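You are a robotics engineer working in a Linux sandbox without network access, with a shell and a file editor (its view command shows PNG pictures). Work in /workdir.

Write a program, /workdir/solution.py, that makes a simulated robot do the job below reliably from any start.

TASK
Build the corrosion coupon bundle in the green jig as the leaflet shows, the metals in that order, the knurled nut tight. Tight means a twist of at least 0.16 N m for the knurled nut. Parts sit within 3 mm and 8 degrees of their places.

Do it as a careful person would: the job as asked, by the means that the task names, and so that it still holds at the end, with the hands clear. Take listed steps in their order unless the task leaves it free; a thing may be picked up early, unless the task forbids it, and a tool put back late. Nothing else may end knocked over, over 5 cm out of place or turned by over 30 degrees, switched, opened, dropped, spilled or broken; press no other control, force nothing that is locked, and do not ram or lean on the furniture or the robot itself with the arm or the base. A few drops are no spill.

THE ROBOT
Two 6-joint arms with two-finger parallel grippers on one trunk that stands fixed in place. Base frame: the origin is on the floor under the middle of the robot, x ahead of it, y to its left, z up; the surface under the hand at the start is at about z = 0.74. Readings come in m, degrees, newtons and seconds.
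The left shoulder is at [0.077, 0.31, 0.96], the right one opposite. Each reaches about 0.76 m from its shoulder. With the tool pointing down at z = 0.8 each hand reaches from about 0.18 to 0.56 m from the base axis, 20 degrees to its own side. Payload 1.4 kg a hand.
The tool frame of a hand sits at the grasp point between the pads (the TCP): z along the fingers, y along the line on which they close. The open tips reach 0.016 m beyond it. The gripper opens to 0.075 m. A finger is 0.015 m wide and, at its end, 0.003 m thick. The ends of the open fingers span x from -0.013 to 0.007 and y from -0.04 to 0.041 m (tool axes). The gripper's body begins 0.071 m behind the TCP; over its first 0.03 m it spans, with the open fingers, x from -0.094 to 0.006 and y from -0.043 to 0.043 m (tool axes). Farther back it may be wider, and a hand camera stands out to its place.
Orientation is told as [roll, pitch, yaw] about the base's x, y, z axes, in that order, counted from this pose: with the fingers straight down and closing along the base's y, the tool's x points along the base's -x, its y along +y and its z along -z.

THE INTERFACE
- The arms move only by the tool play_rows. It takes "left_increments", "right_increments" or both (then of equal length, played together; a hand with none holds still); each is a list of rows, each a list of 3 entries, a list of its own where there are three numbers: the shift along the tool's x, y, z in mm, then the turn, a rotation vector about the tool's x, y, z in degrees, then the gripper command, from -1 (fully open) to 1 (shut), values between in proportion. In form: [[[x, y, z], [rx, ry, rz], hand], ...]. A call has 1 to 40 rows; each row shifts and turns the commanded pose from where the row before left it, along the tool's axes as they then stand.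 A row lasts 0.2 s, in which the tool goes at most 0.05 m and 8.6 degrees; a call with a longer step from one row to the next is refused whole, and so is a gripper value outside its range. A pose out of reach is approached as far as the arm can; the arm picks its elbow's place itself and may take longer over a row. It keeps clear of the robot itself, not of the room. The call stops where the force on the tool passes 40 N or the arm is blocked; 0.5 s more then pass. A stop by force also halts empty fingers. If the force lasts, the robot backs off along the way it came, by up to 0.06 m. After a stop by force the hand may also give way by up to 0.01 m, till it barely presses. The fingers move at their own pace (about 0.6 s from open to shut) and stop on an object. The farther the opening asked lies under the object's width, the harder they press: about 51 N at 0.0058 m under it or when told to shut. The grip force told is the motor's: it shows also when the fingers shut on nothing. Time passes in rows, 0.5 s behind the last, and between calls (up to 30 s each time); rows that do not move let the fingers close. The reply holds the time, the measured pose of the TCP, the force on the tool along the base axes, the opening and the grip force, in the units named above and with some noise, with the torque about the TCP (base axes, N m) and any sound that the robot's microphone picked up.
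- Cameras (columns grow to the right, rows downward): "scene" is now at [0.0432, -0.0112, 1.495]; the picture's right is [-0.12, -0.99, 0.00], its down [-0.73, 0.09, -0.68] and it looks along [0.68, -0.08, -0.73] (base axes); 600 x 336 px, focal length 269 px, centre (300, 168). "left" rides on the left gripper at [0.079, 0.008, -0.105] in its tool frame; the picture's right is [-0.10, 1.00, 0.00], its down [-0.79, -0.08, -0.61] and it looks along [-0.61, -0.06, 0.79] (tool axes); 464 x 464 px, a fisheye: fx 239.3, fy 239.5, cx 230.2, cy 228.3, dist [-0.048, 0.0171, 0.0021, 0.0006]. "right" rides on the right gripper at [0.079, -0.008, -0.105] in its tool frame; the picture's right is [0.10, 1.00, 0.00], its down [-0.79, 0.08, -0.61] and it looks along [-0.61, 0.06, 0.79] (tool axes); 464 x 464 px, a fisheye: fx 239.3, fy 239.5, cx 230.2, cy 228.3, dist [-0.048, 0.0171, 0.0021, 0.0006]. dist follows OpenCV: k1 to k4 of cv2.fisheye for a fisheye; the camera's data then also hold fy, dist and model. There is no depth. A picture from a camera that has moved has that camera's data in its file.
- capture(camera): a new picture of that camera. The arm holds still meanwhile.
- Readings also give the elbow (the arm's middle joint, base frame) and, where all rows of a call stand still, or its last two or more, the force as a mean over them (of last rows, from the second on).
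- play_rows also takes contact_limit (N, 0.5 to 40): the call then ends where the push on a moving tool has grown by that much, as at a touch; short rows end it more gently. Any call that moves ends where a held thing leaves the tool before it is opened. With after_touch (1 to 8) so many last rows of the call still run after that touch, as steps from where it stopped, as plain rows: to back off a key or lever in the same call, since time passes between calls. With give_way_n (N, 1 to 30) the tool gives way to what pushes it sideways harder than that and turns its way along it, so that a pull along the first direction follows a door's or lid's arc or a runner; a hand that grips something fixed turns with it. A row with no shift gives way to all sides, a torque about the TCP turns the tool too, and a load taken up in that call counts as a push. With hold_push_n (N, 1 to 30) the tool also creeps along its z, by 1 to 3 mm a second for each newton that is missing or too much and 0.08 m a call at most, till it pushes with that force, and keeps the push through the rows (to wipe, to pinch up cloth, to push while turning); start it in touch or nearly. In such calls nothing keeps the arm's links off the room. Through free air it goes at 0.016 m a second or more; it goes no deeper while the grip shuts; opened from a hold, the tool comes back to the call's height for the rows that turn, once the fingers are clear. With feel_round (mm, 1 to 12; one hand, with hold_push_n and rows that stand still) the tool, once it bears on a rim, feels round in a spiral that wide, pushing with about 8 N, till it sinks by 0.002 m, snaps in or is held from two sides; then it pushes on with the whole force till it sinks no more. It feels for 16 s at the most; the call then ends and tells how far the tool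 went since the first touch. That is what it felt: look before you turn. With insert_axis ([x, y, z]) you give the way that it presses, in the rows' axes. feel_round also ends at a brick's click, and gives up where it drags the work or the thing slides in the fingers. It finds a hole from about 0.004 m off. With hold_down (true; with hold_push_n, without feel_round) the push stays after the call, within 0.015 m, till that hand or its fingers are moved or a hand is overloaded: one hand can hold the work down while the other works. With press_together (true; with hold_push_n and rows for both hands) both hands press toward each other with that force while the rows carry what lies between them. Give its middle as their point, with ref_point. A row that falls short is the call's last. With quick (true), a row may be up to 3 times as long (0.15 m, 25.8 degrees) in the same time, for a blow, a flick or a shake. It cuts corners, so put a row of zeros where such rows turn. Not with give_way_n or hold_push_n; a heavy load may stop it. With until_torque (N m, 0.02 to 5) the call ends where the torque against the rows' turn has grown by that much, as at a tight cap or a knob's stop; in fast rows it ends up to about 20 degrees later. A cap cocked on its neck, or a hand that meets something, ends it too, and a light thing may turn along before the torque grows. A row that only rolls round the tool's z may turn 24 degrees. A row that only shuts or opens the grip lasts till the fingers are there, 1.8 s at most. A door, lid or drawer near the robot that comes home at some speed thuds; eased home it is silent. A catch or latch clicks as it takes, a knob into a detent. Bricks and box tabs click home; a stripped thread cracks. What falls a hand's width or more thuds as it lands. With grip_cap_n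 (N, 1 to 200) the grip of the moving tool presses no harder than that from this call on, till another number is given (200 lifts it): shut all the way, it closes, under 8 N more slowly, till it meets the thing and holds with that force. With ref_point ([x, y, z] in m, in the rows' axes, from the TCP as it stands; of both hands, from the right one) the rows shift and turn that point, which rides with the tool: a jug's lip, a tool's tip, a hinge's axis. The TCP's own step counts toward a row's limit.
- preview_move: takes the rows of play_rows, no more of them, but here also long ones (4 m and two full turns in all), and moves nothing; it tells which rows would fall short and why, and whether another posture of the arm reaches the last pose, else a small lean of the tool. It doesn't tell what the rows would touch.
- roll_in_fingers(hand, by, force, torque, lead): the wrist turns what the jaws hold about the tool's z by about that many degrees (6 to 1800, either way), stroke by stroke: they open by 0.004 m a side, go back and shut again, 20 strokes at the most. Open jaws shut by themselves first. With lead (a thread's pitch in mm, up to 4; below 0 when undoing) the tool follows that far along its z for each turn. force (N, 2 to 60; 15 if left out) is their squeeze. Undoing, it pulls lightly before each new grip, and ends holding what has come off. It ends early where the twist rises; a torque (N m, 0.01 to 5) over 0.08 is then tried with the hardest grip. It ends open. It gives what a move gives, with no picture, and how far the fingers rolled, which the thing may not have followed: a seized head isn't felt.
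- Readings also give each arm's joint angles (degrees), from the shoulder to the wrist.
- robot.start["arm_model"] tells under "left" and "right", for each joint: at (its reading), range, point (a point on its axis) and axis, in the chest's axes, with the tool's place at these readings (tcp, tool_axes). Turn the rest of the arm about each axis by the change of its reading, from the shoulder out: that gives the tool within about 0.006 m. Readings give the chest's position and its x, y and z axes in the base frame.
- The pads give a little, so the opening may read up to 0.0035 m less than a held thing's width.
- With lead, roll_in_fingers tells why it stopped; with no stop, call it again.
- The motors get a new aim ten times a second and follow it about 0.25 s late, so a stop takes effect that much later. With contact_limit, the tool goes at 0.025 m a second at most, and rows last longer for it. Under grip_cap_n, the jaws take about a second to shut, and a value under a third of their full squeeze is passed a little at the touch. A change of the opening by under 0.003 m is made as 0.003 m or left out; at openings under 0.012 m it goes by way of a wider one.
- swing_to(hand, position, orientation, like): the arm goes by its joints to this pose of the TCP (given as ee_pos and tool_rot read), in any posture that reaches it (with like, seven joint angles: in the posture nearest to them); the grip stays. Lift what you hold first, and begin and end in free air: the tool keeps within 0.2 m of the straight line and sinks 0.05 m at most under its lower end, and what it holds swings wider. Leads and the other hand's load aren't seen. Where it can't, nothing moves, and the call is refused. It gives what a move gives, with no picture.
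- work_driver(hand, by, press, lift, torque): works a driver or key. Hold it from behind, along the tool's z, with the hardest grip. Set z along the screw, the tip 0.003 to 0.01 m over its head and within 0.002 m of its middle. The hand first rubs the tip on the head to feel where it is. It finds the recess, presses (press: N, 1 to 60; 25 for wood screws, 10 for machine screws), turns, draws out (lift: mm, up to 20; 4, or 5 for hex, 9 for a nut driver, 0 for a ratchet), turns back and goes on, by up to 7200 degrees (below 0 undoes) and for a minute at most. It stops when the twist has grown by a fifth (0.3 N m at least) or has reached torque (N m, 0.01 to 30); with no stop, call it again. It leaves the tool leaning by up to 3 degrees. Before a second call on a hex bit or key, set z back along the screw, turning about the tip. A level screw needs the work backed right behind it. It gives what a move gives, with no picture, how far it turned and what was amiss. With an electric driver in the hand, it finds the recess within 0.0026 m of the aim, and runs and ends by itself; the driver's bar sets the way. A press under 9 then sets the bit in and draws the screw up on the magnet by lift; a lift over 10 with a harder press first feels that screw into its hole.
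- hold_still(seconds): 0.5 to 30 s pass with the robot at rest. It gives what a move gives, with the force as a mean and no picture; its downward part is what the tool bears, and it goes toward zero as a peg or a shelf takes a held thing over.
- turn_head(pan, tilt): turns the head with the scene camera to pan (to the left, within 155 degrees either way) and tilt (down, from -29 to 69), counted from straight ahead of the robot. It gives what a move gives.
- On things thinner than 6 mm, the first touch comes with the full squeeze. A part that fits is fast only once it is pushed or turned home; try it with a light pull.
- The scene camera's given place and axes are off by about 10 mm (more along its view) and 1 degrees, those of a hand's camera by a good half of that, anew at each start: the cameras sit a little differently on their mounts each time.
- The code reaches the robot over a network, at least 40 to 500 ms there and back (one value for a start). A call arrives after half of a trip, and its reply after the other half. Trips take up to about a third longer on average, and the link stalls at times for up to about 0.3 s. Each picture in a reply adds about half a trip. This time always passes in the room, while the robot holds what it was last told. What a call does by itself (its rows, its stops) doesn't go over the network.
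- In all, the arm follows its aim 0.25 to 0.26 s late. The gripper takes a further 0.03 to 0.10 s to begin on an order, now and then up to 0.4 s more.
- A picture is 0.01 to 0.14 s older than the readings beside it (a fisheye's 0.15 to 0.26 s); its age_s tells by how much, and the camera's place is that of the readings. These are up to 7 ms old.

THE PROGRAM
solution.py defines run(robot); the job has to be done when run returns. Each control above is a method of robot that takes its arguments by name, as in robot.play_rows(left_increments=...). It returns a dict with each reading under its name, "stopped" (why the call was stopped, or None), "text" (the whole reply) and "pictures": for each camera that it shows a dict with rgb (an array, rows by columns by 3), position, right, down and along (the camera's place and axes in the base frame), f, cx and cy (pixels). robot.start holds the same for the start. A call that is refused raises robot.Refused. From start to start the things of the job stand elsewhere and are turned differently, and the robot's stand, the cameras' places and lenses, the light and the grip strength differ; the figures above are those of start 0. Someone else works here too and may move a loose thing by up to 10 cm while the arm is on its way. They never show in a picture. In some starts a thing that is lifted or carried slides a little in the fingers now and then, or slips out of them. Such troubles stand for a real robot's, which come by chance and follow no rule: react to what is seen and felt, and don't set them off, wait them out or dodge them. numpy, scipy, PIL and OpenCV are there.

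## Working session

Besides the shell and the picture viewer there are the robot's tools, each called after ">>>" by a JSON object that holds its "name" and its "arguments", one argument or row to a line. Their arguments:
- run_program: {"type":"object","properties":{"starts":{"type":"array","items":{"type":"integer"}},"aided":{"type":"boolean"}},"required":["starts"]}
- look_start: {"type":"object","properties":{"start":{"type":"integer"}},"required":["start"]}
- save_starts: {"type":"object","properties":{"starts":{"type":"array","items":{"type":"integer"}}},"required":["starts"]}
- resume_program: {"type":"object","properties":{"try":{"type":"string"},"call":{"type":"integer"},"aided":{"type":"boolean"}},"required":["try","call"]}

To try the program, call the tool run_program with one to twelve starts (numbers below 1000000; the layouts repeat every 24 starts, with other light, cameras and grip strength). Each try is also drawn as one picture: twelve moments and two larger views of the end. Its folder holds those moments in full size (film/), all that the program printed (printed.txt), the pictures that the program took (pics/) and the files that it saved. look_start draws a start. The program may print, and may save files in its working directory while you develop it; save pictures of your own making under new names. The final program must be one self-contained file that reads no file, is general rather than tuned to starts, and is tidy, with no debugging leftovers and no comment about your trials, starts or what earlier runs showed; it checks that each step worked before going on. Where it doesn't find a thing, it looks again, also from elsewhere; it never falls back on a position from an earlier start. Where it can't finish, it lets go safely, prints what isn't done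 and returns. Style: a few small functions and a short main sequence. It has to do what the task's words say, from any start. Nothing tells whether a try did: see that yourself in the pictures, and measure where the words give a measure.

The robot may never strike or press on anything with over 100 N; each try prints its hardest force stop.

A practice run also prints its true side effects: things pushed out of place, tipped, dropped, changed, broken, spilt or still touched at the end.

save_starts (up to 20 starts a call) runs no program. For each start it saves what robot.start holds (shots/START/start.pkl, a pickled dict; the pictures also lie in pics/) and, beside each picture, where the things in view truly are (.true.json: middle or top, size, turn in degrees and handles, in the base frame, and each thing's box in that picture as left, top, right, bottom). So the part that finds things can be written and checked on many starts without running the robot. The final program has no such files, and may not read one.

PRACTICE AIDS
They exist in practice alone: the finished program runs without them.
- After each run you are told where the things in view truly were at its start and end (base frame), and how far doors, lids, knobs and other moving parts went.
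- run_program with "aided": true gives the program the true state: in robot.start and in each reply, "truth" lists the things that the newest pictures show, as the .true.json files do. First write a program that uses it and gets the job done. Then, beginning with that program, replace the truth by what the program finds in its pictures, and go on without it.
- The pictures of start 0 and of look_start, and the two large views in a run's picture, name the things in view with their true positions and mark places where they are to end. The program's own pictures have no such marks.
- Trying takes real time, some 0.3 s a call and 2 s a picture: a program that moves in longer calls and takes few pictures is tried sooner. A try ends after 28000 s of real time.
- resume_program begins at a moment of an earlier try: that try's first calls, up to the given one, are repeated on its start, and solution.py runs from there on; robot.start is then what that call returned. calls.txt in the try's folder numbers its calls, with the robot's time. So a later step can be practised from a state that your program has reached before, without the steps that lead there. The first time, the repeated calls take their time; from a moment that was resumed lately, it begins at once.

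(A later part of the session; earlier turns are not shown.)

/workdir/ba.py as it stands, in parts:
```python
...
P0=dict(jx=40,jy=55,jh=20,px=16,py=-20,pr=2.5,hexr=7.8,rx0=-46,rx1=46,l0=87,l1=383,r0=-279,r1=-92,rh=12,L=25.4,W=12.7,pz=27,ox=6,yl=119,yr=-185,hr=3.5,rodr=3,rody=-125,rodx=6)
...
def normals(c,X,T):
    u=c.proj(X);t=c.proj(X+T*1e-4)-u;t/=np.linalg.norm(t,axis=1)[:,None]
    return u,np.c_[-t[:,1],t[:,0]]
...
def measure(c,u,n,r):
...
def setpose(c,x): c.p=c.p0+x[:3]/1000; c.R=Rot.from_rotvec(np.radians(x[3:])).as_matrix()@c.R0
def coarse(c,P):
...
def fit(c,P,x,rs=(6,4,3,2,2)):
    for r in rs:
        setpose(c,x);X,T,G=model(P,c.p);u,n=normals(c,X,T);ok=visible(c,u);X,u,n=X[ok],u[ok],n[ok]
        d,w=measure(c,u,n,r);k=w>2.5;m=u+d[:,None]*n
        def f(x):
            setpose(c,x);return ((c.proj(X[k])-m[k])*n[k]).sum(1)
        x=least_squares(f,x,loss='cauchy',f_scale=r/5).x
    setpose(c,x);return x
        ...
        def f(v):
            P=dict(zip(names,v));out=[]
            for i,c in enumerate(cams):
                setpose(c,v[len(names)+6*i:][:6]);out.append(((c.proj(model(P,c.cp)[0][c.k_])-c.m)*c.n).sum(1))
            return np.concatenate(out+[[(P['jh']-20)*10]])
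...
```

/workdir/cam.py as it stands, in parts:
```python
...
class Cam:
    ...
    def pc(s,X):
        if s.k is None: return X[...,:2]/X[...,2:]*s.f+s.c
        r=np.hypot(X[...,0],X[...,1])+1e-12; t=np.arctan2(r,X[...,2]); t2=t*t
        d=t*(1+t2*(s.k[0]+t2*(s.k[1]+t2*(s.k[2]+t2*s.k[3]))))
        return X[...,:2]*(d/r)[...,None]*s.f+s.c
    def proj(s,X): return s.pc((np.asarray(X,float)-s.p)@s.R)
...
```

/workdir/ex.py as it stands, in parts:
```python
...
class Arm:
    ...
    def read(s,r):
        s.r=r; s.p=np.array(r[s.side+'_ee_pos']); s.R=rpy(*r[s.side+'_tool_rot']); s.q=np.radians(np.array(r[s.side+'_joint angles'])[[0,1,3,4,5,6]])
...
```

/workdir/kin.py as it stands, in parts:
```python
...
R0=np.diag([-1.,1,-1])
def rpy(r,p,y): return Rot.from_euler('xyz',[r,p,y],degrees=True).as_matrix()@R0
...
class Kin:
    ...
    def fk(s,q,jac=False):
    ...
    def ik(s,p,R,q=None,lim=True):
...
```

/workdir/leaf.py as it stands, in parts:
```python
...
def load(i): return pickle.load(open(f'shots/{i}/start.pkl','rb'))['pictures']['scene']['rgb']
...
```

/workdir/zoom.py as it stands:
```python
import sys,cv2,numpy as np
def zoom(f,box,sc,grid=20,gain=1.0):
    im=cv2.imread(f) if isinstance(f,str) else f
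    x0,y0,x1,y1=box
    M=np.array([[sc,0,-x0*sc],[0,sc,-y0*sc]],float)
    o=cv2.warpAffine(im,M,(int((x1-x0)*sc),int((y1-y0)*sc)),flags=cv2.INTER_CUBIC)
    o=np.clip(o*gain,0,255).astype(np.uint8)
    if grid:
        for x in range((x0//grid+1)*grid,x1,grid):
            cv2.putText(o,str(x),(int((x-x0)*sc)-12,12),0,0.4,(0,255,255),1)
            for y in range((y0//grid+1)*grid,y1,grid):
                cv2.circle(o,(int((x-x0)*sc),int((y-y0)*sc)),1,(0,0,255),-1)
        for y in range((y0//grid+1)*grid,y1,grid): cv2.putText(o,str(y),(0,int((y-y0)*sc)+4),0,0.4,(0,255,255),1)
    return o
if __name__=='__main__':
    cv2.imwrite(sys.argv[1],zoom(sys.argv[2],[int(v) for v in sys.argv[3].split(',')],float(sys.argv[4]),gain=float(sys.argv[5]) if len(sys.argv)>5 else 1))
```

View /workdir/v/a.png

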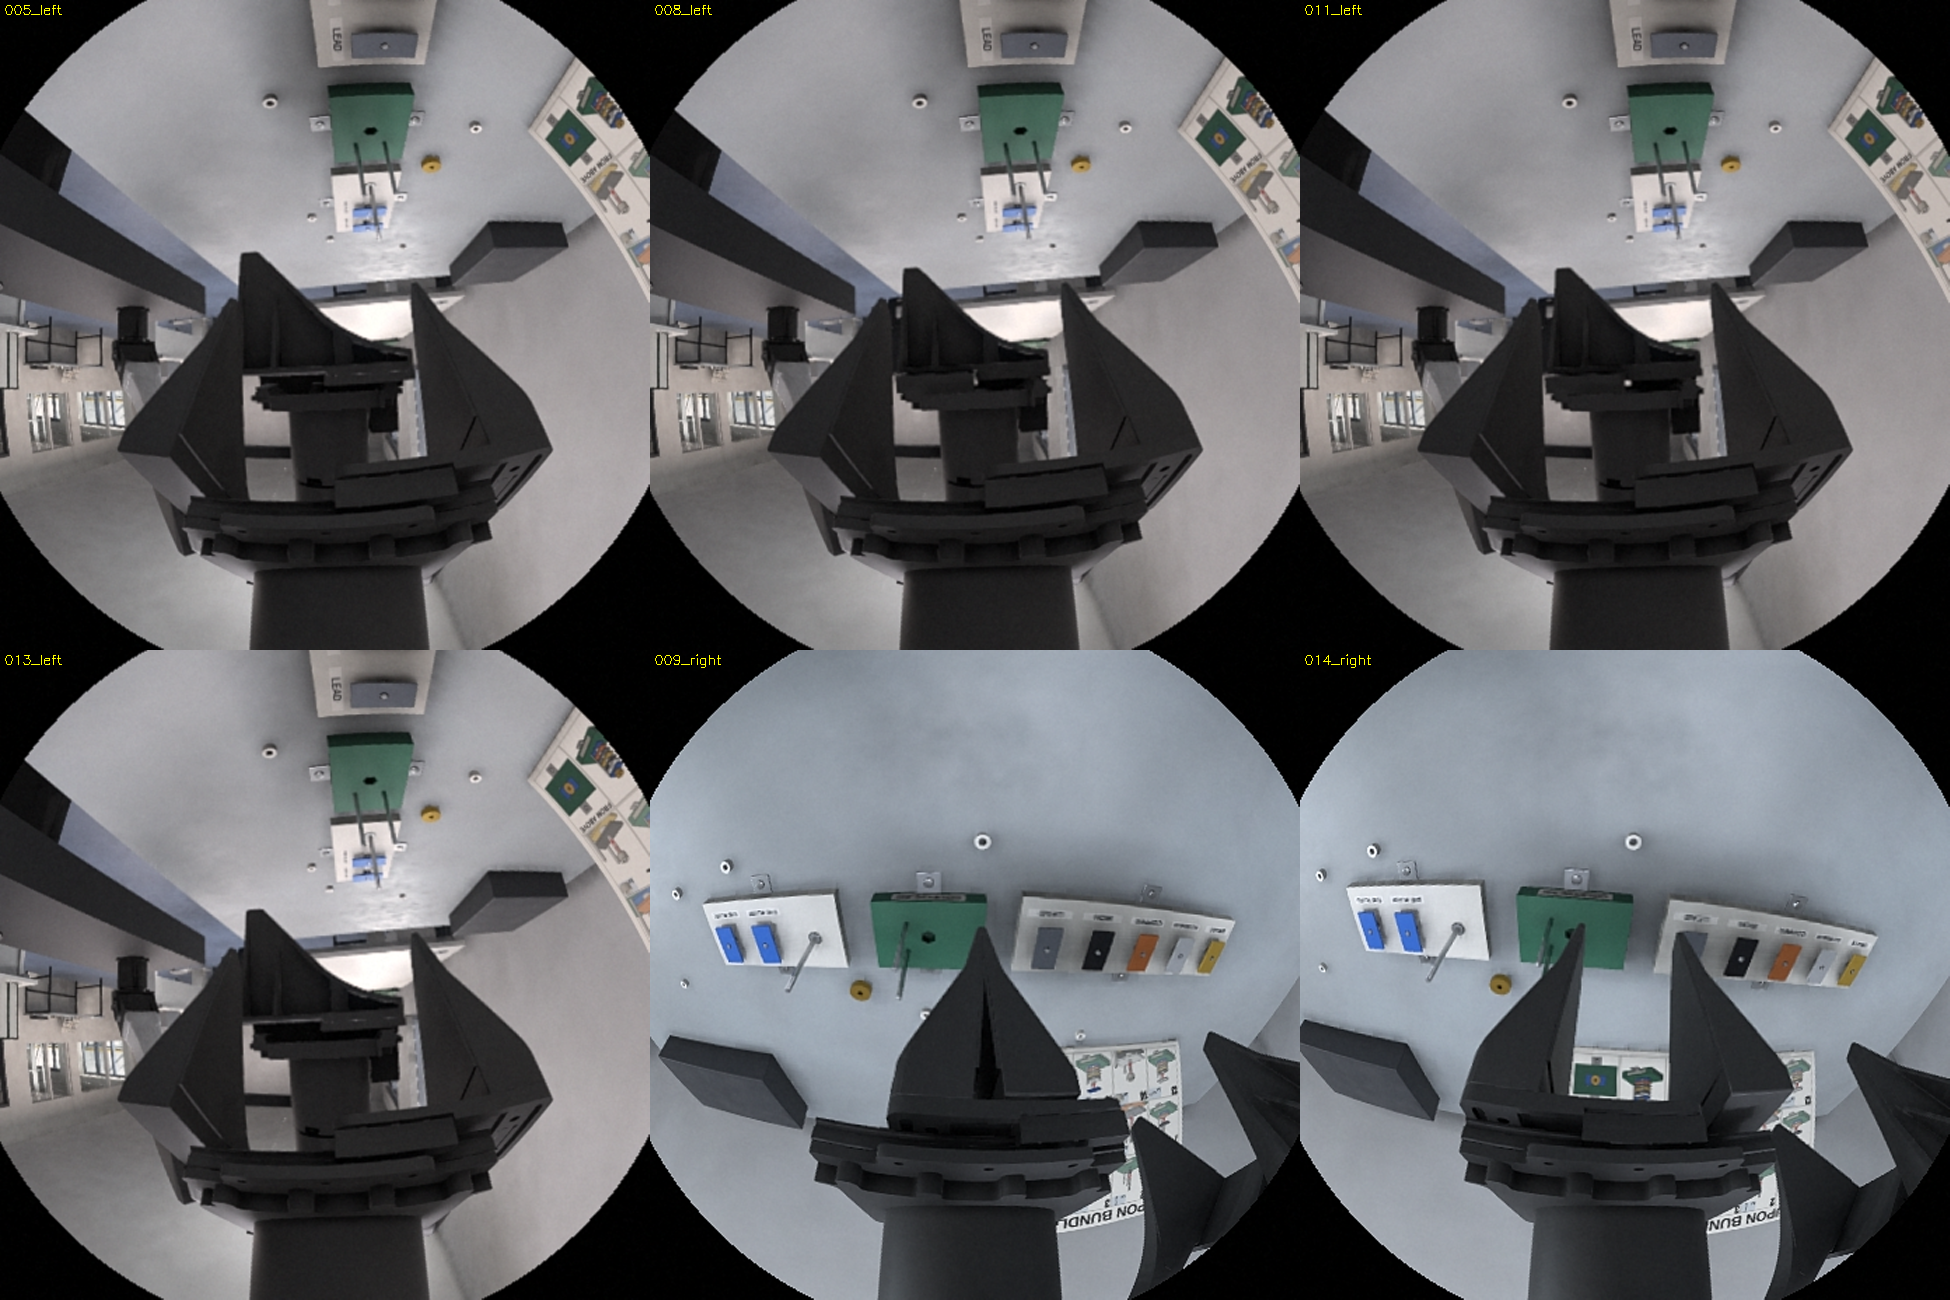

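```bash
cd /workdir; cat > t2.py <<'E'
from ba import *
from kin import *
log=pickle.load(open('runs/006_start0/log.pkl','rb'))
k=Kin(log[0][1],'right')
caps=[l for l in log if l[0]=='cap' and l[1]=='right'][2:]
fs=sorted(glob.glob('runs/006_start0/pics/*right.png'))
P=dict(P0,py=-20.7,rh=14,l0=89,l1=381,r0=-277,r1=-93,rx0=-45.8,rx1=45.5,hexr=7.84,L=25.5,hr=2.6)
mask=cv2.dilate((cv2.imread(fs[2]).max(2)<60).astype(np.uint8),np.ones((7,7)))>0; mask[:185]=False
x=None
for l in caps:
    c=Cam(l[3]['pictures']['right']);c.mask=mask;c.p0,c.R0=c.p.copy(),c.R.copy()
    x=fit(c,P,coarse(c,P) if x is None else x,(5,3,2,2))
    r=l[2];q=np.array(r['right_joint angles'])[[0,1,3,4,5,6]]
    p,R,J,_=k.fk(np.radians(q),True)
    w=np.radians(x[3:]);d=x[:3]/1000+np.cross(w,p-c.p0)
    print(q,np.round((c.p0-p)@R*1000,1),'tcp err',np.round(d*1000,1),'dq',np.round(np.degrees(np.linalg.solve(J,np.r_[d,w])),2))
cv2.imwrite('v/a.png',c.rgb[...,::-1])
E
python3 t2.py
```

```text
[ 31.2  23.8  99.6  51.3 113.1  73.3] [  79.5   -5.6 -103.9] tcp err [-1.2  0.4  2.1] dq [-0.2  -2.27  2.77 -2.51 -0.68  1.38]
[ 31.2  23.8  99.6  51.3 113.1  73.3] [  79.3   -5.1 -103.7] tcp err [1.3 0.3 2.5] dq [-0.2  -2.32  2.83 -2.91 -0.13  2.32]
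[ 31.   23.6  99.8  50.7 113.8  74.5] [  79.9   -8.7 -104.9] tcp err [1.  0.4 2.8] dq [-0.14 -2.35  2.84 -2.83 -0.07  2.48]
[ 30.8  23.4 100.1  50.6 113.8  74.5] [  79.2   -8.6 -104.9] tcp err [1.1 0.4 2.8] dq [-0.14 -2.37  2.86 -2.86 -0.09  2.47]
[ 30.5  23.3 100.2  50.5 113.8  74.4] [  79.7   -8.4 -105.2] tcp err [1.4 0.5 2.7] dq [-0.16 -2.27  2.75 -2.83 -0.08  2.52]
[ 30.2  23.  100.6  50.3 113.9  74.2] [  79.6   -8.6 -105.5] tcp err [1.4 0.1 2.8] dq [-0.22 -2.4   2.88 -2.96 -0.14  2.38]
[ 29.9  22.9 100.6  50.2 113.9  73.8] [  79.5   -8.6 -105.3] tcp err [1.2 0.4 2.6] dq [-0.17 -2.34  2.85 -2.91 -0.12  2.47]
[ 30.1  22.9 100.6  50.2 113.9  73.8] [  79.8   -8.5 -105.3] tcp err [ 2.  -1.1  2.8] dq [-0.42 -2.33  2.79 -2.87 -0.13  2.38]
[ 30.4  23.  100.5  50.2 113.9  73.9] [  79.6   -8.7 -105.4] tcp err [ 2.1 -1.7  3.3] dq [-0.5  -2.44  2.84 -2.85 -0.09  2.41]
[ 30.7  23.  100.3  50.2 113.9  73.9] [  79.6   -8.6 -105.5] tcp err [ 2.2 -1.6  3.1] dq [-0.49 -2.42  2.87 -2.91 -0.08  2.41]
[ 30.9  23.1 100.1  50.2 113.9  74.1] [  79.3   -8.7 -105.5] tcp err [ 2.2 -1.6  3.4] dq [-0.47 -2.49  2.92 -2.96 -0.06  2.38]
[ 31.3  23.2  99.9  50.3 113.9  74.5] [  79.8   -8.5 -104.9] tcp err [ 2.3 -1.8  3.5] dq [-0.52 -2.49  2.9  -2.92 -0.09  2.31]
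[ 31.5  23.5  99.7  50.3 113.9  74.8] [  79.9   -8.8 -105.2] tcp err [ 2.2 -1.3  3.5] dq [-0.43 -2.42  2.82 -2.83 -0.04  2.51]
[ 31.8  23.7  99.3  50.6 113.9  75.1] [  79.8   -8.9 -104.9] tcp err [ 2.2 -1.5  3.5] dq [-0.47 -2.45  2.86 -2.87 -0.09  2.4 ]
[ 31.7  23.7  99.3  50.6 113.9  75.1] [  79.5   -8.7 -104.9] tcp err [ 1.6 -0.6  3.4] dq [-0.29 -2.49  2.94 -2.93 -0.04  2.47]
[ 31.4  23.7  99.5  50.6 113.9  75.1] [  79.6   -8.9 -105. ] tcp err [1.6 0.4 3.5] dq [-0.18 -2.35  2.69 -2.74 -0.1   2.51]
[ 31.3  23.7  99.5  50.6 113.9  75.1] [  79.7   -8.7 -104.9] tcp err [1.3 0.5 3.6] dq [-0.14 -2.41  2.75 -2.75 -0.1   2.54]
[ 31.3  24.1  98.7  50.6 113.9  75.1] [  79.4   -8.7 -105. ] tcp err [1.  0.5 3.3] dq [-0.1  -2.47  2.96 -2.93 -0.03  2.58]
[ 31.2  24.5  98.2  50.7 113.9  75.1] [  79.5   -8.6 -105.1] tcp err [1.  0.4 3.3] dq [-0.14 -2.49  2.99 -2.96 -0.09  2.5 ]
[ 31.1  25.   97.5  50.8 113.9  75. ] [  79.1   -9.  -105. ] tcp err [1.5 0.9 3.3] dq [-0.1  -2.36  2.84 -2.92 -0.06  2.61]
[ 31.   25.3  96.9  51.  113.9  74.9] [  79.4   -8.3 -105. ] tcp err [1.2 0.2 3.5] dq [-0.17 -2.49  3.   -2.98 -0.11  2.47]
[ 31.   25.2  97.3  51.  113.9  74.9] [  79.6   -8.1 -104.9] tcp err [1.3 0.3 3.1] dq [-0.14 -2.38  2.92 -2.9  -0.02  2.6 ]
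[ 31.   25.1  97.9  50.9 113.9  74.9] [  79.7   -8.5 -105.4] tcp err [ 1.4 -0.2  2.6] dq [-0.23 -2.37  3.   -3.02 -0.06  2.51]
[ 31.1  24.6  98.4  50.9 113.9  74.9] [  79.5   -8.8 -104.6] tcp err [ 1.6 -0.4  2.8] dq [-0.28 -2.36  2.92 -2.95 -0.09  2.46]
[ 31.2  24.3  98.9  50.9 113.9  74.9] [  79.5   -8.4 -105.4] tcp err [ 2.2 -1.1  2.7] dq [-0.41 -2.29  2.81 -2.87 -0.06  2.52]
[ 31.3  23.8  99.5  50.9 113.9  74.9] [  79.6   -8.4 -104.7] tcp err [ 2.1 -1.6  2.8] dq [-0.48 -2.42  2.97 -3.02 -0.08  2.38]
[ 31.3  23.6 100.   50.7 113.9  75. ] [  79.5   -9.  -105.1] tcp err [ 2.2 -1.2  2.6] dq [-0.41 -2.3   2.81 -2.88 -0.04  2.47]
[ 31.4  23.2 100.7  50.5 113.9  75. ] [  79.7   -8.9 -105.3] tcp err [ 2.3 -1.6  2.6] dq [-0.49 -2.36  2.89 -2.96 -0.06  2.39]
[ 31.3  23.2 100.3  50.5 114.   75. ] [  79.9   -9.1 -104.9] tcp err [ 1.5 -0.8  3.1] dq [-0.31 -2.45  2.93 -2.9  -0.05  2.49]
[ 31.3  23.3 100.   50.6 114.   75. ] [  79.6   -8.6 -105.1] tcp err [ 1.8 -0.7  3.6] dq [-0.33 -2.47  2.84 -2.84 -0.1   2.44]
[ 31.3  23.3  99.5  50.6 114.   74.9] [  79.7   -8.6 -105. ] tcp err [ 1.5 -0.6  3.5] dq [-0.3  -2.48  2.89 -2.84 -0.07  2.5 ]
[ 31.3  23.3  99.4  50.9 114.   75. ] [  79.7   -8.4 -105.3] tcp err [ 1.8 -0.7  3.4] dq [-0.34 -2.42  2.81 -2.82 -0.09  2.48]
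[ 31.3  23.3  99.   51.4 114.   74.9] [  79.7   -8.3 -105.8] tcp err [ 1.7 -0.9  3. ] dq [-0.33 -2.35  2.82 -2.79 -0.04  2.56]
[ 31.3  23.2  98.8  51.7 114.   74.9] [  80.    -8.8 -105.5] tcp err [ 2.2 -0.9  2.7] dq [-0.4  -2.26  2.73 -2.83 -0.11  2.45]
[ 31.4  23.1  98.6  52.2 114.   74.9] [  79.6   -8.5 -105.1] tcp err [ 1.8 -1.2  2.6] dq [-0.41 -2.35  2.86 -2.86 -0.09  2.44]
[ 31.4  23.1  98.7  52.2 114.   75. ] [  79.3   -8.8 -104.9] tcp err [ 1.9 -0.7  2.8] dq [-0.34 -2.33  2.79 -2.82 -0.07  2.47]
[ 31.3  23.1  98.9  52.2 114.   74.9] [  80.    -8.6 -104.9] tcp err [ 1.8 -0.6  3. ] dq [-0.31 -2.34  2.76 -2.79 -0.05  2.5 ]
[ 31.3  23.2  99.2  51.8 114.   74.9] [  79.2   -8.  -105.4] tcp err [ 1.5 -0.6  3.1] dq [-0.33 -2.45  2.88 -2.85 -0.13  2.4 ]
[ 31.3  23.2  99.5  51.2 114.   74.9] [  79.7   -8.5 -105. ] tcp err [ 1.7 -0.6  3.5] dq [-0.32 -2.45  2.81 -2.82 -0.1   2.41]
[ 31.3  23.2  99.6  51.  114.   75. ] [  79.8   -8.8 -104.9] tcp err [ 1.9 -0.5  3.7] dq [-0.3  -2.4   2.71 -2.73 -0.03  2.5 ]
[ 31.3  23.5 100.   50.4 114.   75. ] [  79.5   -8.7 -105.3] tcp err [ 2.1 -0.3  3.6] dq [-0.3  -2.38  2.7  -2.78 -0.08  2.46]
[ 31.2  23.5 100.3  50.  114.   75. ] [  79.7   -8.6 -105. ] tcp err [ 1.3 -0.1  3.4] dq [-0.21 -2.54  3.   -2.99 -0.06  2.48]
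[ 31.3  23.5 100.2  50.  114.   75. ] [  79.4   -8.6 -105. ] tcp err [ 1.4 -0.5  3.1] dq [-0.26 -2.48  2.98 -2.95 -0.04  2.54]
[ 31.3  23.5  99.8  50.2 114.   75. ] [  80.1   -9.  -105.2] tcp err [ 2.  -0.8  3.6] dq [-0.36 -2.39  2.75 -2.77 -0.06  2.48]
```

```bash
cd /workdir; cat > reach.py <<'E'
from kin import *
st=pickle.load(open('shots/0/start.pkl','rb'))
K={s:Kin(st,s) for s in['left','right']}
def need(side,tip,yaw):
    for lean in range(0,80,2):
        R=rpy(0,-lean,yaw); p=np.array(tip)-R[:,2]*0.012
        q,e=K[side].ik(p,R)
        if e<1e-4 and q[2]>np.radians(32) and q[3]<np.radians(84) and abs(q[5])<np.radians(112): return lean
    return -1
for side,yaws in [('left',[0,-30,-45,-60,-90,-120]),('right',[0,30,60,90,120])]:
    for y in [-0.15,-0.1,-0.05,0,0.05]:
        print(side,y,{yaw:(need(side,[.505,y,.835],yaw),need(side,[.505,y,.865],yaw)) for yaw in yaws})
for y in [-0.031,0.069,0.169,0.3,0.4]: print('left rack',y,{yaw:need('left',[.511,y,.79],yaw) for yaw in[0,-90,90]})
for y in [-0.135,-0.235,-0.343]: print('right rack',y,{yaw:need('right',[.511,y,.79],yaw) for yaw in[0,-90,90]})
for p in [(.779,-.332),(.72,-.224),(.665,-.093),(.47,-.595),(.3,-.19),(.66,-.43),(.68,0.0)]:
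    az=np.degrees(np.arctan2(p[1]+.3,p[0]-.06)); print(p,need('right',[*p,.744],az),need('right',[*p,.79],az))
E
python3 reach.py
```

```text
left -0.15 {0: (50, 52), -30: (38, 40), -45: (38, 38), -60: (38, 40), -90: (50, 52), -120: (-1, -1)}
left -0.1 {0: (36, 38), -30: (30, 32), -45: (30, 32), -60: (30, 32), -90: (40, 42), -120: (-1, -1)}
left -0.05 {0: (26, 28), -30: (22, 24), -45: (22, 24), -60: (24, 26), -90: (30, 34), -120: (-1, -1)}
left 0 {0: (18, 20), -30: (16, 18), -45: (16, 18), -60: (16, 18), -90: (20, 24), -120: (-1, -1)}
left 0.05 {0: (10, 12), -30: (10, 12), -45: (10, 12), -60: (10, 12), -90: (10, 14), -120: (0, -1)}
right -0.15 {0: (0, 2), 30: (0, 2), 60: (0, 2), 90: (0, 0), 120: (0, 0)}
right -0.1 {0: (4, 6), 30: (6, 8), 60: (4, 6), 90: (0, 2), 120: (0, 0)}
right -0.05 {0: (10, 12), 30: (10, 12), 60: (10, 12), 90: (10, 14), 120: (0, -1)}
right 0 {0: (18, 20), 30: (16, 18), 60: (16, 18), 90: (20, 24), 120: (-1, -1)}
right 0.05 {0: (26, 28), 30: (22, 24), 60: (24, 26), 90: (30, 34), 120: (-1, -1)}
left rack -0.031 {0: 22, -90: 26, 90: -1}
left rack 0.069 {0: 6, -90: 4, 90: -1}
left rack 0.169 {0: 0, -90: 0, 90: 0}
left rack 0.3 {0: 0, -90: 0, 90: 0}
left rack 0.4 {0: 0, -90: 0, 90: 0}
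right rack -0.135 {0: 0, -90: 0, 90: 0}
right rack -0.235 {0: 0, -90: 0, 90: 0}
right rack -0.343 {0: 0, -90: 0, 90: 0}
(0.779, -0.332) 60 58
(0.72, -0.224) 42 44
(0.665, -0.093) 36 38
(0.47, -0.595) 6 6
(0.3, -0.19) 0 0
(0.66, -0.43) 30 32
(0.68, 0.0) 50 50
```

```bash
cd /workdir; cat > t3.py <<'E'
from ba import *
from kin import *
from zoom import zoom
log=pickle.load(open('runs/006_start0/log.pkl','rb'))
for l in log[1:8]:
    if l[0]=='go':
        print([x for x in l[4]['text'].split('\n') if not x.startswith(('left_','right_','chest','head','t:'))], [k for k in l[4] if not k.startswith(('left_','right_','chest','head'))])
print([x for x in log[8][4]['text'].split('\n') if not x.startswith(('left_','right_','chest','head','t:'))])
caps=[l for l in log if l[0]=='cap']
P=dict(P0,py=-20.7,rh=14,l0=89,l1=381,r0=-277,r1=-93,rx0=-45.8,rx1=45.5,hexr=7.84,L=25.5,hr=2.6)
def cam(l):
    c=Cam(l[3]['pictures'][l[1]]);c.p0,c.R0=c.p.copy(),c.R.copy()
    c.mask=cv2.dilate((c.rgb.max(2)<50).astype(np.uint8),np.ones((7,7)))>0; c.mask[:180]=False
    print(fit(c,P,coarse(c,P)));return c
cl=cam(caps[1]);cr=cam(caps[2]);r=caps[2][2]
Rt=rpy(*r['right_tool_rot']);pt=np.array(r['right_ee_pos'])
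print('cam in tool',(cr.p0-pt)@Rt,'\n',(Rt.T@cr.R0).round(4))
Rh=cr.R@cr.R0.T@Rt; ph=cr.p+cr.R@cr.R0.T@(pt-cr.p0)
# rectified side view in the right hand frame, plane y=0
xs=np.arange(-110,30,.2);zs=np.arange(-100,30,.2)
G=np.stack(np.meshgrid(xs,zs),-1);X=ph+(G[...,:1]*Rh[:,0]+G[...,1:]*Rh[:,2])/1000
u=cl.proj(X).astype(np.float32);im=cv2.remap(cl.rgb[...,::-1],u[...,0],u[...,1],cv2.INTER_CUBIC);im=(255*(im/255)**.6).astype(np.uint8)
for x in range(-100,30,10):
    for z in range(-90,30,10): cv2.circle(im,((x+110)*5,(z+100)*5),3 if x==z==0 else 1,(0,0,255),-1)
a=zoom((255*(caps[5][3]['pictures']['right']['rgb'][...,::-1]/255)**.6).astype(np.uint8),(160,185,310,315),5)
cv2.imwrite('v/a.png',np.hstack([im,a]))
E
python3 t3.py
```

```text
["right joints allow a turn about the tool's z of: [80.0, -10.0]"] ['stopped', 'text', 't', "right joints allow a turn about the tool's z of", 'pictures']
["left joints allow a turn about the tool's z of: [20.0, -220.0]"] ['stopped', 'text', 't', "left joints allow a turn about the tool's z of", 'pictures']
["left joints allow a turn about the tool's z of: [50.0, -190.0]"] ['stopped', 'text', 't', "left joints allow a turn about the tool's z of", 'pictures']
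["right joints allow a turn about the tool's z of: [80.0, 0.0]"] ['stopped', 'text', 't', "right joints allow a turn about the tool's z of", 'pictures']
['right hand out of reach, approached as far as the arm can: row 2 (row 2: the arm would meet the other arm; short by 0.0 m and 7.0 degrees)', "right joints allow a turn about the tool's z of: [80.0, 0.0]"]
[-1.022 -1.891 -1.081  0.785 -0.575  0.001]
[ 0.156  4.556 -3.012  1.441 -1.807 -3.043]
cam in tool [ 0.08  -0.008 -0.105] 
 [[ 0.096 -0.787 -0.609]
 [ 0.995  0.076  0.059]
 [ 0.    -0.612  0.791]]
```

View /workdir/v/a.png

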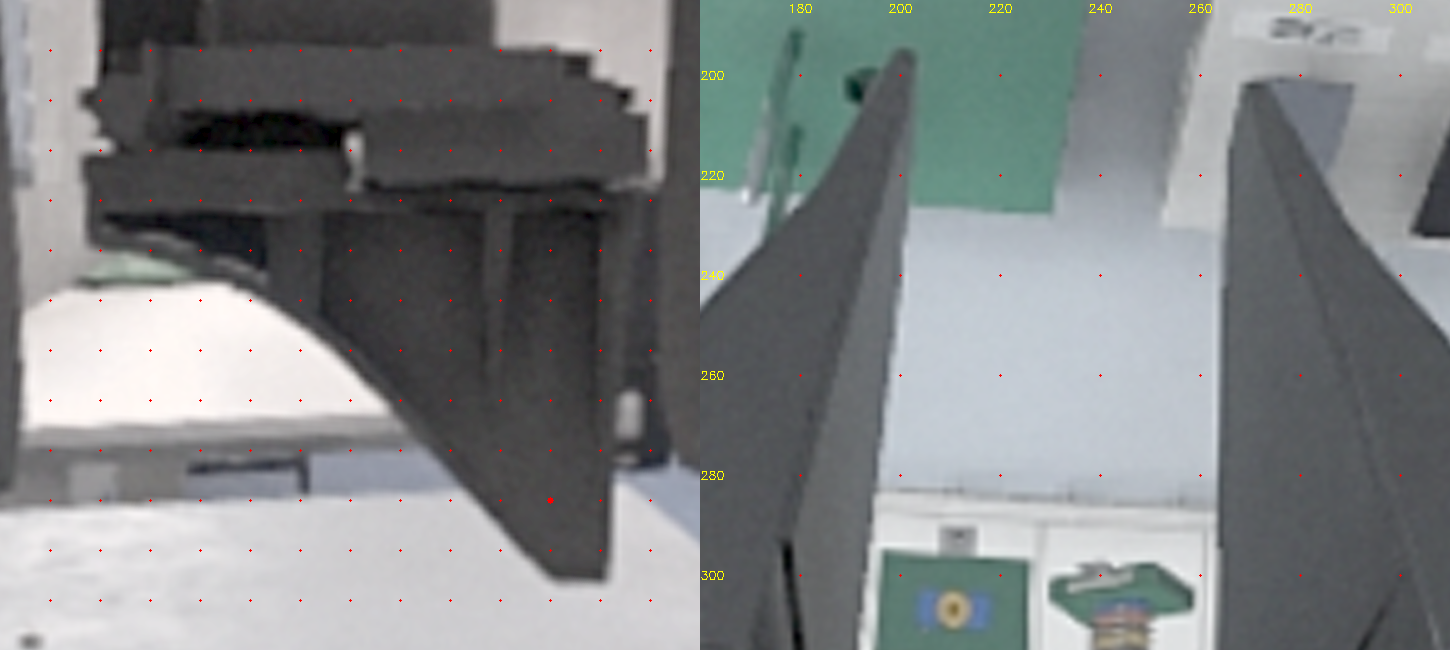

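```bash
cd /workdir; cat > fing.py <<'E'
from ba import *
from kin import rpy
F0=dict(x0=6.5,z0=16,t0=2.3,t1=12,t2=28,xa=-7,xb=-40,xs=0)
FN=list(F0)
def fmodel(F,w):
    X=[];T=[];G=[]
    def line(a,b,n,g,lo=.05,hi=.95):
        a=np.array(a,float);b=np.array(b,float);t=np.linspace(lo,hi,n)
        for s in(-1,1):
            X.append((a+t[:,None]*(b-a))*[1,s,1]);T.append(np.tile((b-a)/np.linalg.norm(b-a)*[1,s,1],(n,1)));G.extend([g]*n)
    h=w/2
    line([F['x0'],h,F['z0']],[F['x0'],h+F['t0'],F['z0']],3,0,.35,.65)
    line([F['x0'],h+F['t0'],F['z0']],[F['x0'],h+F['t1'],-8],12,1,.15,.85)
    line([F['x0'],h+F['t1']+F['xs'],-8],[F['x0'],h+F['t2'],-32],10,2,.2,.9)
    line([F['xa'],h,13],[F['xb'],h,-23],14,3,.1,1)
    return np.vstack(X)/1000,np.vstack(T),np.array(G)
def fsearch(c,F,w):
    g=cv2.GaussianBlur(np.log(c.rgb.max(2)+10.),(0,0),1)
    X,T,G=fmodel(F,w);u,n=normals(c,X,T)
    mid=c.proj(X+np.sign(X[:,1:2])*np.array([0,1,0])*np.where(G==3,.001,-.001)[:,None]+np.array([0,0,-.001])*(G==0)[:,None])
    n*=-np.sign(((mid-u)*n).sum(1))[:,None]
    best=[]
    rng=np.random.default_rng(0);mu=np.zeros(6);sd=np.array([4,4,4,.6,.6,.6]);C=np.diag(sd**2)
    for it in range(8):
        xs=rng.multivariate_normal(mu,C,1500 if it==0 else 400);R=Rot.from_rotvec(np.radians(xs[:,3:])).as_matrix()@c.R0
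        uu=c.pc((X[None]-(c.p0+xs[:,:3]/1000)[:,None])@R)
        a=(uu+2*n).round().astype(int);b=(uu-2*n).round().astype(int)
        sc=np.clip(g[a[...,1],a[...,0]]-g[b[...,1],b[...,0]],-.3,.8).mean(1)-.002*((xs/sd)**2).sum(1)
        e=xs[np.argsort(-sc)[:25]];mu=e[:5].mean(0);C=np.cov(e.T)*1.3+np.diag(sd**2)*.002
    return mu
cams=[]
for i in range(24):
    st=pickle.load(open(f'shots/{i}/start.pkl','rb'))
    for side in['left','right']:
        c=Cam(st['pictures'][side]);Rt=rpy(*st[side+'_tool_rot']);pt=np.array(st[side+'_ee_pos'])
        c.p=c.p0=(c.p-pt)@Rt;c.R=c.R0=Rt.T@c.R;c.w=75;c.side=side;c.i=i
        c.x=fsearch(c,F0,75);cams.append(c)
for side in['left','right']:
    print(side,np.mean([c.p0 for c in cams if c.side==side],0)*1000,np.std([c.p0 for c in cams if c.side==side],0)*1000,Rot.from_matrix([c.R0 for c in cams if c.side==side]).mean().as_rotvec(degrees=True),np.std(Rot.from_matrix([c.R0 for c in cams if c.side==side]).as_rotvec(degrees=True),0))
print('f',[round(c.f[0]) for c in cams[::2]])
fv=np.array([F0[k] for k in FN],float);sd=np.array([4,4,4,.6,.6,.6])
for r in[4,3,2,2,2]:
    F=dict(zip(FN,fv))
    for c in cams:
        setpose(c,c.x);X,T,G=fmodel(F,c.w);u,n=normals(c,X,T);d,w=measure(c,u,n,r);c.k_=w>6;c.m=(u+d[:,None]*n)[c.k_];c.n=n[c.k_]
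    def res(c,fv,x):
        setpose(c,x);return ((c.proj(fmodel(dict(zip(FN,fv)),c.w)[0][c.k_])-c.m)*c.n).sum(1)
    for gn in range(3):
        N=len(FN)+6*len(cams);H=np.zeros((N,N));b=np.zeros(N);al=[]
        for i,c in enumerate(cams):
            v=np.r_[fv,c.x];e=res(c,fv,c.x);J=np.array([(res(c,(v+d)[:len(FN)],(v+d)[len(FN):])-e)/1e-3 for d in np.eye(len(v))*1e-3]).T
            w=1/(1+(e/(r/6))**2)/.3**2;ix=np.r_[:len(FN),len(FN)+6*i:len(FN)+6*i+6];al.append(e)
            H[np.ix_(ix,ix)]+=J.T@(J*w[:,None])+np.diag(np.r_[np.zeros(len(FN)),1/sd**2]);b[ix]+=J.T@(w*e)+np.r_[np.zeros(len(FN)),c.x/sd**2]
        d=-np.linalg.solve(H+1e-6*np.eye(N),b);fv=fv+d[:len(FN)]
        for i,c in enumerate(cams):c.x=c.x+d[len(FN)+6*i:][:6]
    print({k:round(float(v),2) for k,v in zip(FN,fv)},np.median(np.abs(np.concatenate(al))))
xs=np.array([c.x for c in cams]);print(xs.mean(0),xs.std(0),np.abs(xs).max(0));print(xs[:4])
ims=[]
for c in cams[:12]:
    setpose(c,c.x);im=cv2.resize(c.rgb[170:310,110:350,::-1],None,fx=2.5,fy=2.5,interpolation=cv2.INTER_CUBIC)
    for p in c.proj(fmodel(dict(zip(FN,fv)),c.w)[0]): cv2.circle(im,tuple(int(v) for v in ((p-[110,170]+.5)*2.5-.5)*16),14,(0,0,255),-1,cv2.LINE_AA,4)
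    ims.append(im)
cv2.imwrite('v/a.png',np.vstack([np.hstack(ims[i:i+3]) for i in range(0,6,3)]))
E
time python3 fing.py
```

```text
left [  79.202    7.77  -104.538] [0.359 0.316 0.184] [-28.482 -31.377  91.776] [0.064 0.073 0.051]
right [  79.215   -7.859 -105.028] [1.03  0.737 0.145] [-30.602 -27.731  81.092] [0.066 0.071 0.047]
f [239, 239, 239, 239, 239, 239, 239, 239, 239, 239, 239, 239, 239, 239, 239, 239, 239, 239, 239, 239, 239, 239, 239, 239]
{'x0': 10.13, 'z0': 5.05, 't0': 3.15, 't1': 3.97, 't2': 13.09, 'xa': -11.13, 'xb': -33.03, 'xs': -1.07} 0.23133337056359715
{'x0': 9.03, 'z0': 3.57, 't0': 3.5, 't1': 5.65, 't2': 13.95, 'xa': -8.25, 'xb': -31.97, 'xs': -1.7} 0.10037817755851403
{'x0': 8.49, 'z0': 6.17, 't0': 3.17, 't1': 5.71, 't2': 14.44, 'xa': -7.85, 'xb': -32.41, 'xs': -1.09} 0.09440223068662079
{'x0': 8.47, 'z0': 8.02, 't0': 2.83, 't1': 5.67, 't2': 14.35, 'xa': -7.61, 'xb': -32.33, 'xs': -1.19} 0.08210675898077067
{'x0': 8.42, 'z0': 9.9, 't0': 2.53, 't1': 5.7, 't2': 14.38, 'xa': -7.52, 'xb': -32.31, 'xs': -1.18} 0.08278454644695243
[ 0.    -0.461 -0.032 -0.152  0.16  -0.118] [4.338 3.209 4.615 0.332 0.381 0.289] [10.97   8.883 10.228  0.878  0.835  0.811]
[[ 1.163 -0.669  2.51  -0.341  0.236  0.263]
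 [-2.96  -3.175  1.233 -0.204 -0.392 -0.332]
 [ 8.791 -5.091  1.74  -0.5    0.289 -0.051]
 [ 4.382 -5.318 -4.01   0.072 -0.154 -0.592]]
real	0m3.562s
user	0m3.485s
sys	0m0.212s
```

View /workdir/v/a.png

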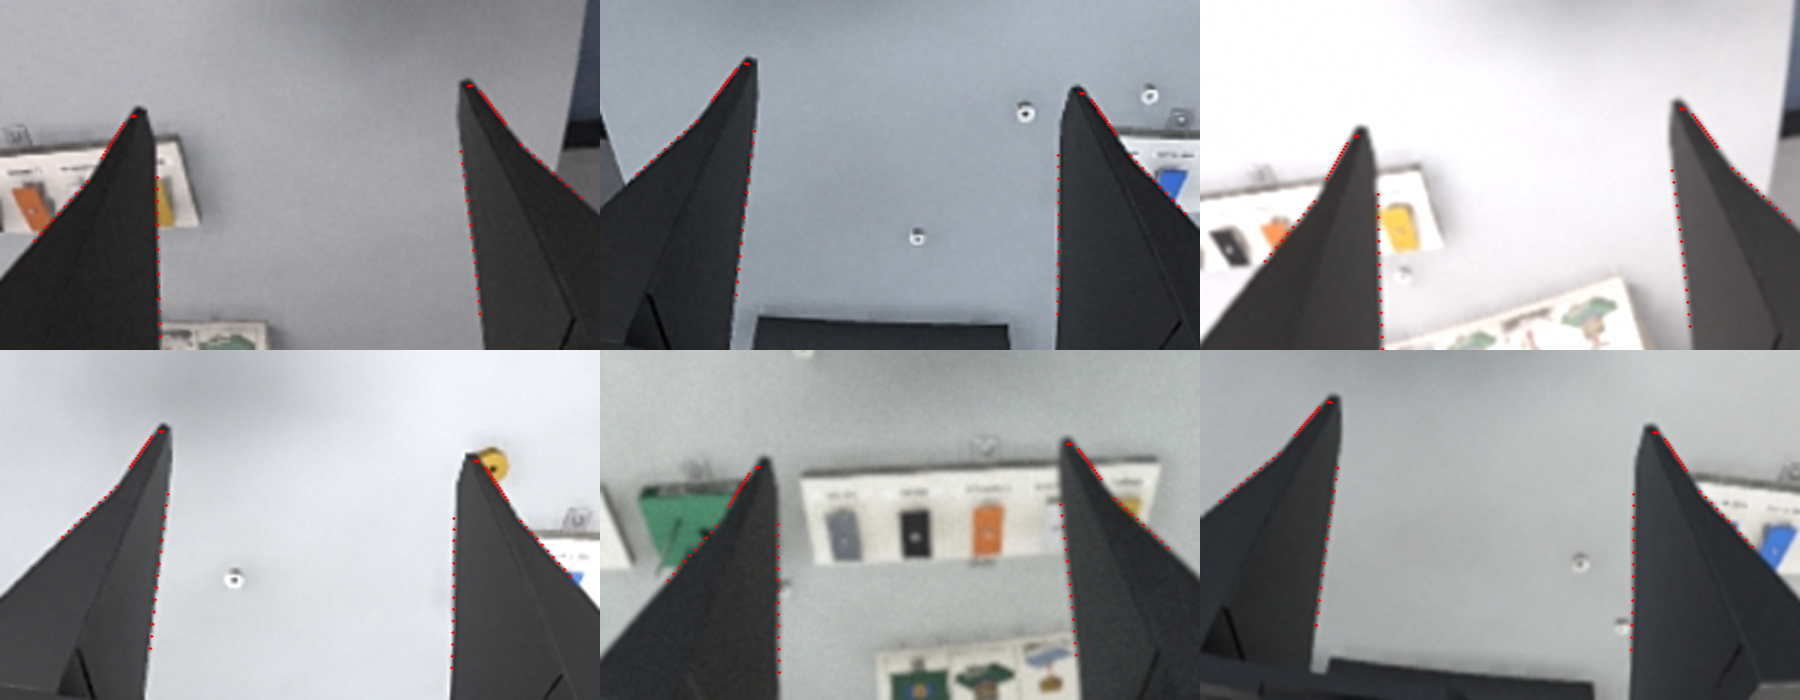

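```bash
cd /workdir; python3 - <<'E'
s=open('fing.py').read()
s=s.replace("F0=dict(x0=6.5,z0=16,t0=2.3,t1=12,t2=28,xa=-7,xb=-40,xs=0)","F0=dict(x0=7.3,z0=14.8,t0=1.8,t1=5.9,t2=14.4,xa=-7,xb=-32,xs=-1.2,x1=7.3,yb=0,ya=0,yt=0)")
s=s.replace("""line([F['x0'],h+F['t0'],F['z0']],[F['x0'],h+F['t1'],-8],12,1,.15,.85)""","""line([F['x0'],h+F['t0'],F['z0']],[F['x1'],h+F['t1'],-8],10,1,.15,.85)
    line([F['x0'],h+F['yt'],F['z0']],[-4,h+F['yt'],F['z0']],4,3,.3,.8)""")
s=s.replace("line([F['x0'],h+F['t1']+F['xs'],-8],[F['x0'],h+F['t2'],-32],10,2,.2,.9)","line([F['x1'],h+F['t1']+F['xs'],-8],[F['x1'],h+F['t2'],-32],10,2,.2,.9)")
s=s.replace("line([F['xa'],h,13],[F['xb'],h,-23],14,3,.1,1)","line([F['xa'],h+F['ya'],13],[F['xb'],h+F['yb'],-23],14,3,.1,1)")
s=s.replace("for r in[4,3,2,2,2]:","""log=pickle.load(open('runs/006_start0/log.pkl','rb'));extra=[l for l in log if l[0]=='cap' and l[1]=='right'][:3]
for r in[3,3,2,2,2,2,2,2]:""")
s=s.replace("d=-np.linalg.solve(H+1e-6*np.eye(N),b)","H[:len(FN),:len(FN)]+=np.eye(len(FN))/9;b[:len(FN)]+=(fv-list(F0.values()))/9;d=-np.linalg.solve(H+1e-6*np.eye(N),b)")
s=s[:s.index("ims=[]")]+'''
from zoom import zoom
ims=[]
F=dict(zip(FN,fv))
for l in extra:
    c=Cam(l[3]['pictures']['right']);c.p,c.R=cams[1].p,cams[1].R;c.w=l[2]['right_width']*1000;cams.append(c);c.p0,c.R0,c.x=cams[1].p0,cams[1].R0,cams[1].x
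for c in [cams[1],cams[-3],cams[-2]]:
    setpose(c,c.x);im=zoom((255*(c.rgb[...,::-1]/255)**.6).astype(np.uint8),(140,185,330,285),5,0)
    for p in c.proj(fmodel(F,c.w)[0]): cv2.circle(im,tuple(int(v) for v in ((p-[140,185])*5)*16),20,(0,0,255),-1,cv2.LINE_AA,4)
    ims.append(im)
cv2.imwrite('v/a.png',np.vstack(ims))
'''
open('fing.py','w').write(s)
E
python3 fing.py | tail -9
```

```text
{'x0': 8.35, 'z0': 12.54, 't0': 1.71, 't1': 4.95, 't2': 13.44, 'xa': -2.08, 'xb': -33.72, 'xs': -1.36, 'x1': 8.86, 'yb': 0.22, 'ya': -1.27, 'yt': -0.89} 0.0886837228423645
{'x0': 8.35, 'z0': 12.54, 't0': 1.71, 't1': 4.95, 't2': 13.44, 'xa': -2.08, 'xb': -33.72, 'xs': -1.36, 'x1': 8.86, 'yb': 0.22, 'ya': -1.27, 'yt': -0.89} 0.08867743602161815
{'x0': 8.35, 'z0': 12.55, 't0': 1.71, 't1': 4.95, 't2': 13.44, 'xa': -2.08, 'xb': -33.72, 'xs': -1.36, 'x1': 8.86, 'yb': 0.22, 'ya': -1.27, 'yt': -0.89} 0.08867078870651315
{'x0': 8.35, 'z0': 12.54, 't0': 1.71, 't1': 4.95, 't2': 13.44, 'xa': -2.08, 'xb': -33.72, 'xs': -1.36, 'x1': 8.86, 'yb': 0.22, 'ya': -1.27, 'yt': -0.89} 0.08874064919722333
[-0.215 -0.379  0.282 -0.131  0.029 -0.096] [4.344 3.085 4.549 0.339 0.356 0.319] [11.342  9.422  9.798  0.914  0.75   0.928]
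[[ 0.942 -2.038  2.686 -0.521  0.158 -0.261]
 [-3.42  -2.561  1.523 -0.132 -0.353 -0.138]
 [ 8.679 -5.13   1.964 -0.482  0.053 -0.071]
 [ 4.324 -4.682 -3.756  0.155 -0.359 -0.394]]
```

View /workdir/v/a.png

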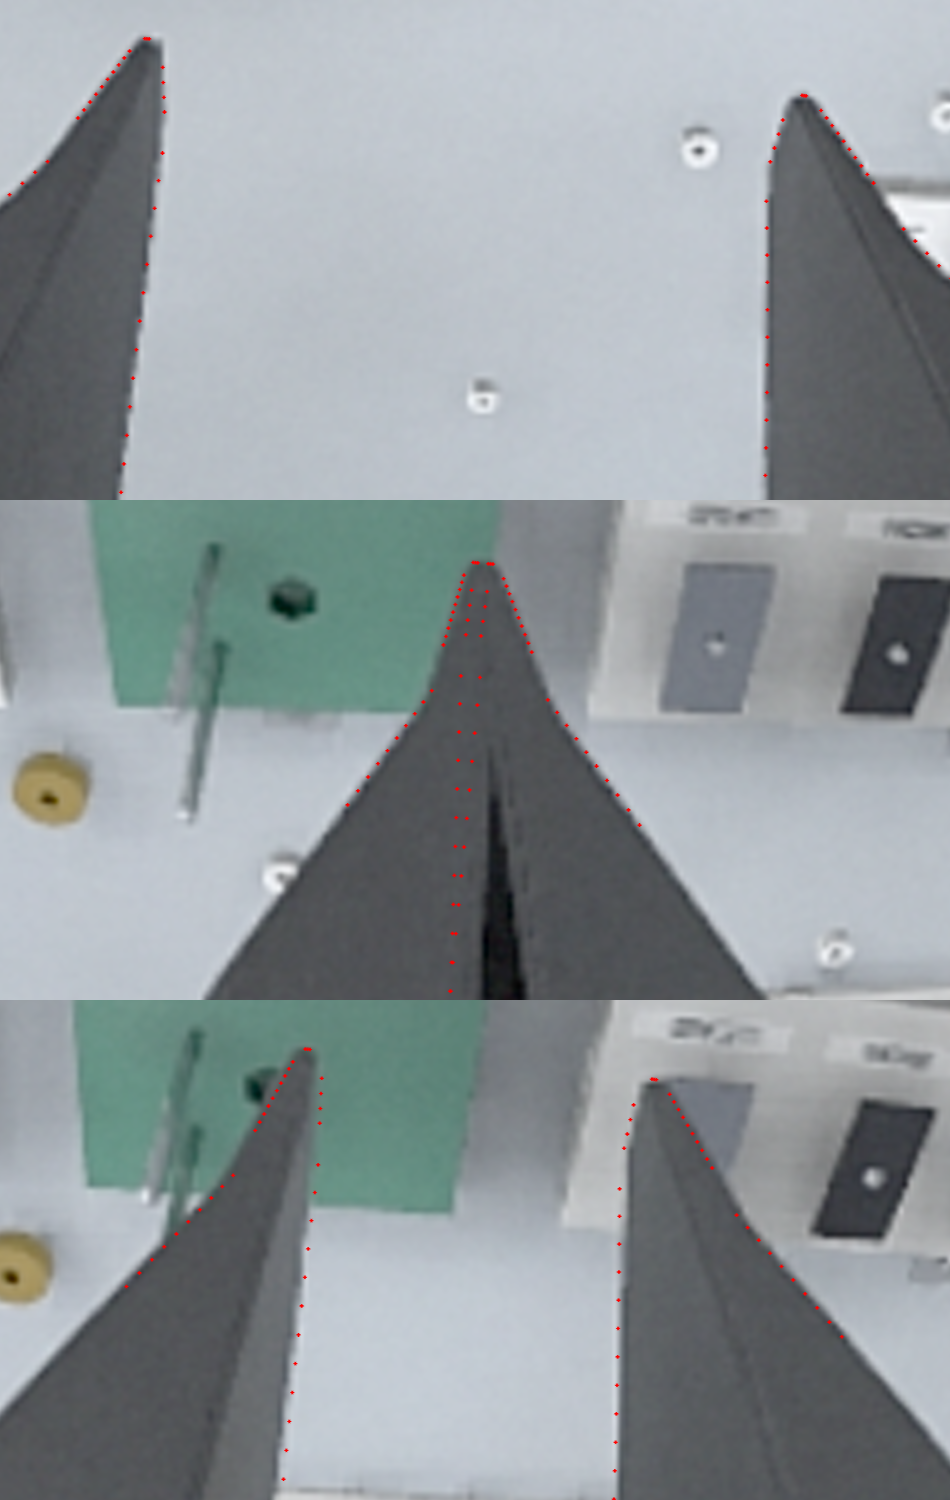

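```bash
cd /workdir; cat > t4.py <<'E'
from cam import *
from kin import rpy
np.set_printoptions(suppress=True,precision=1,linewidth=170)
ims=[];o=[]
for i in range(24):
    st=pickle.load(open(f'shots/{i}/start.pkl','rb'))
    for side in['left','right']:
        c=Cam(st['pictures'][side]);Rt=rpy(*st[side+'_tool_rot']);pt=np.array(st[side+'_ee_pos'])
        if side=='right' and i<10:o.append((c.p-pt)@Rt*1000)
        im=cv2.resize(c.rgb[20:320],None,fx=.5,fy=.5,interpolation=cv2.INTER_AREA).copy();cv2.putText(im,f'{i}{side[0]}',(2,14),0,.5,(255,255,0),1);ims.append(im)
print(np.array(o).T)
cv2.imwrite('v/a.png',np.vstack([np.hstack(ims[i:i+8]) for i in range(0,48,8)])[...,::-1])
E
python3 t4.py
```

```text
[[  80.    80.2   78.9   80.2   80.3   78.6   80.3   78.    78.5   77.8]
 [  -8.1   -7.8   -6.3   -8.8   -8.4   -8.5   -7.5   -8.5   -6.7   -7.9]
 [-105.  -105.1 -105.1 -105.  -105.  -105.  -104.9 -104.9 -105.3 -105.1]]
```

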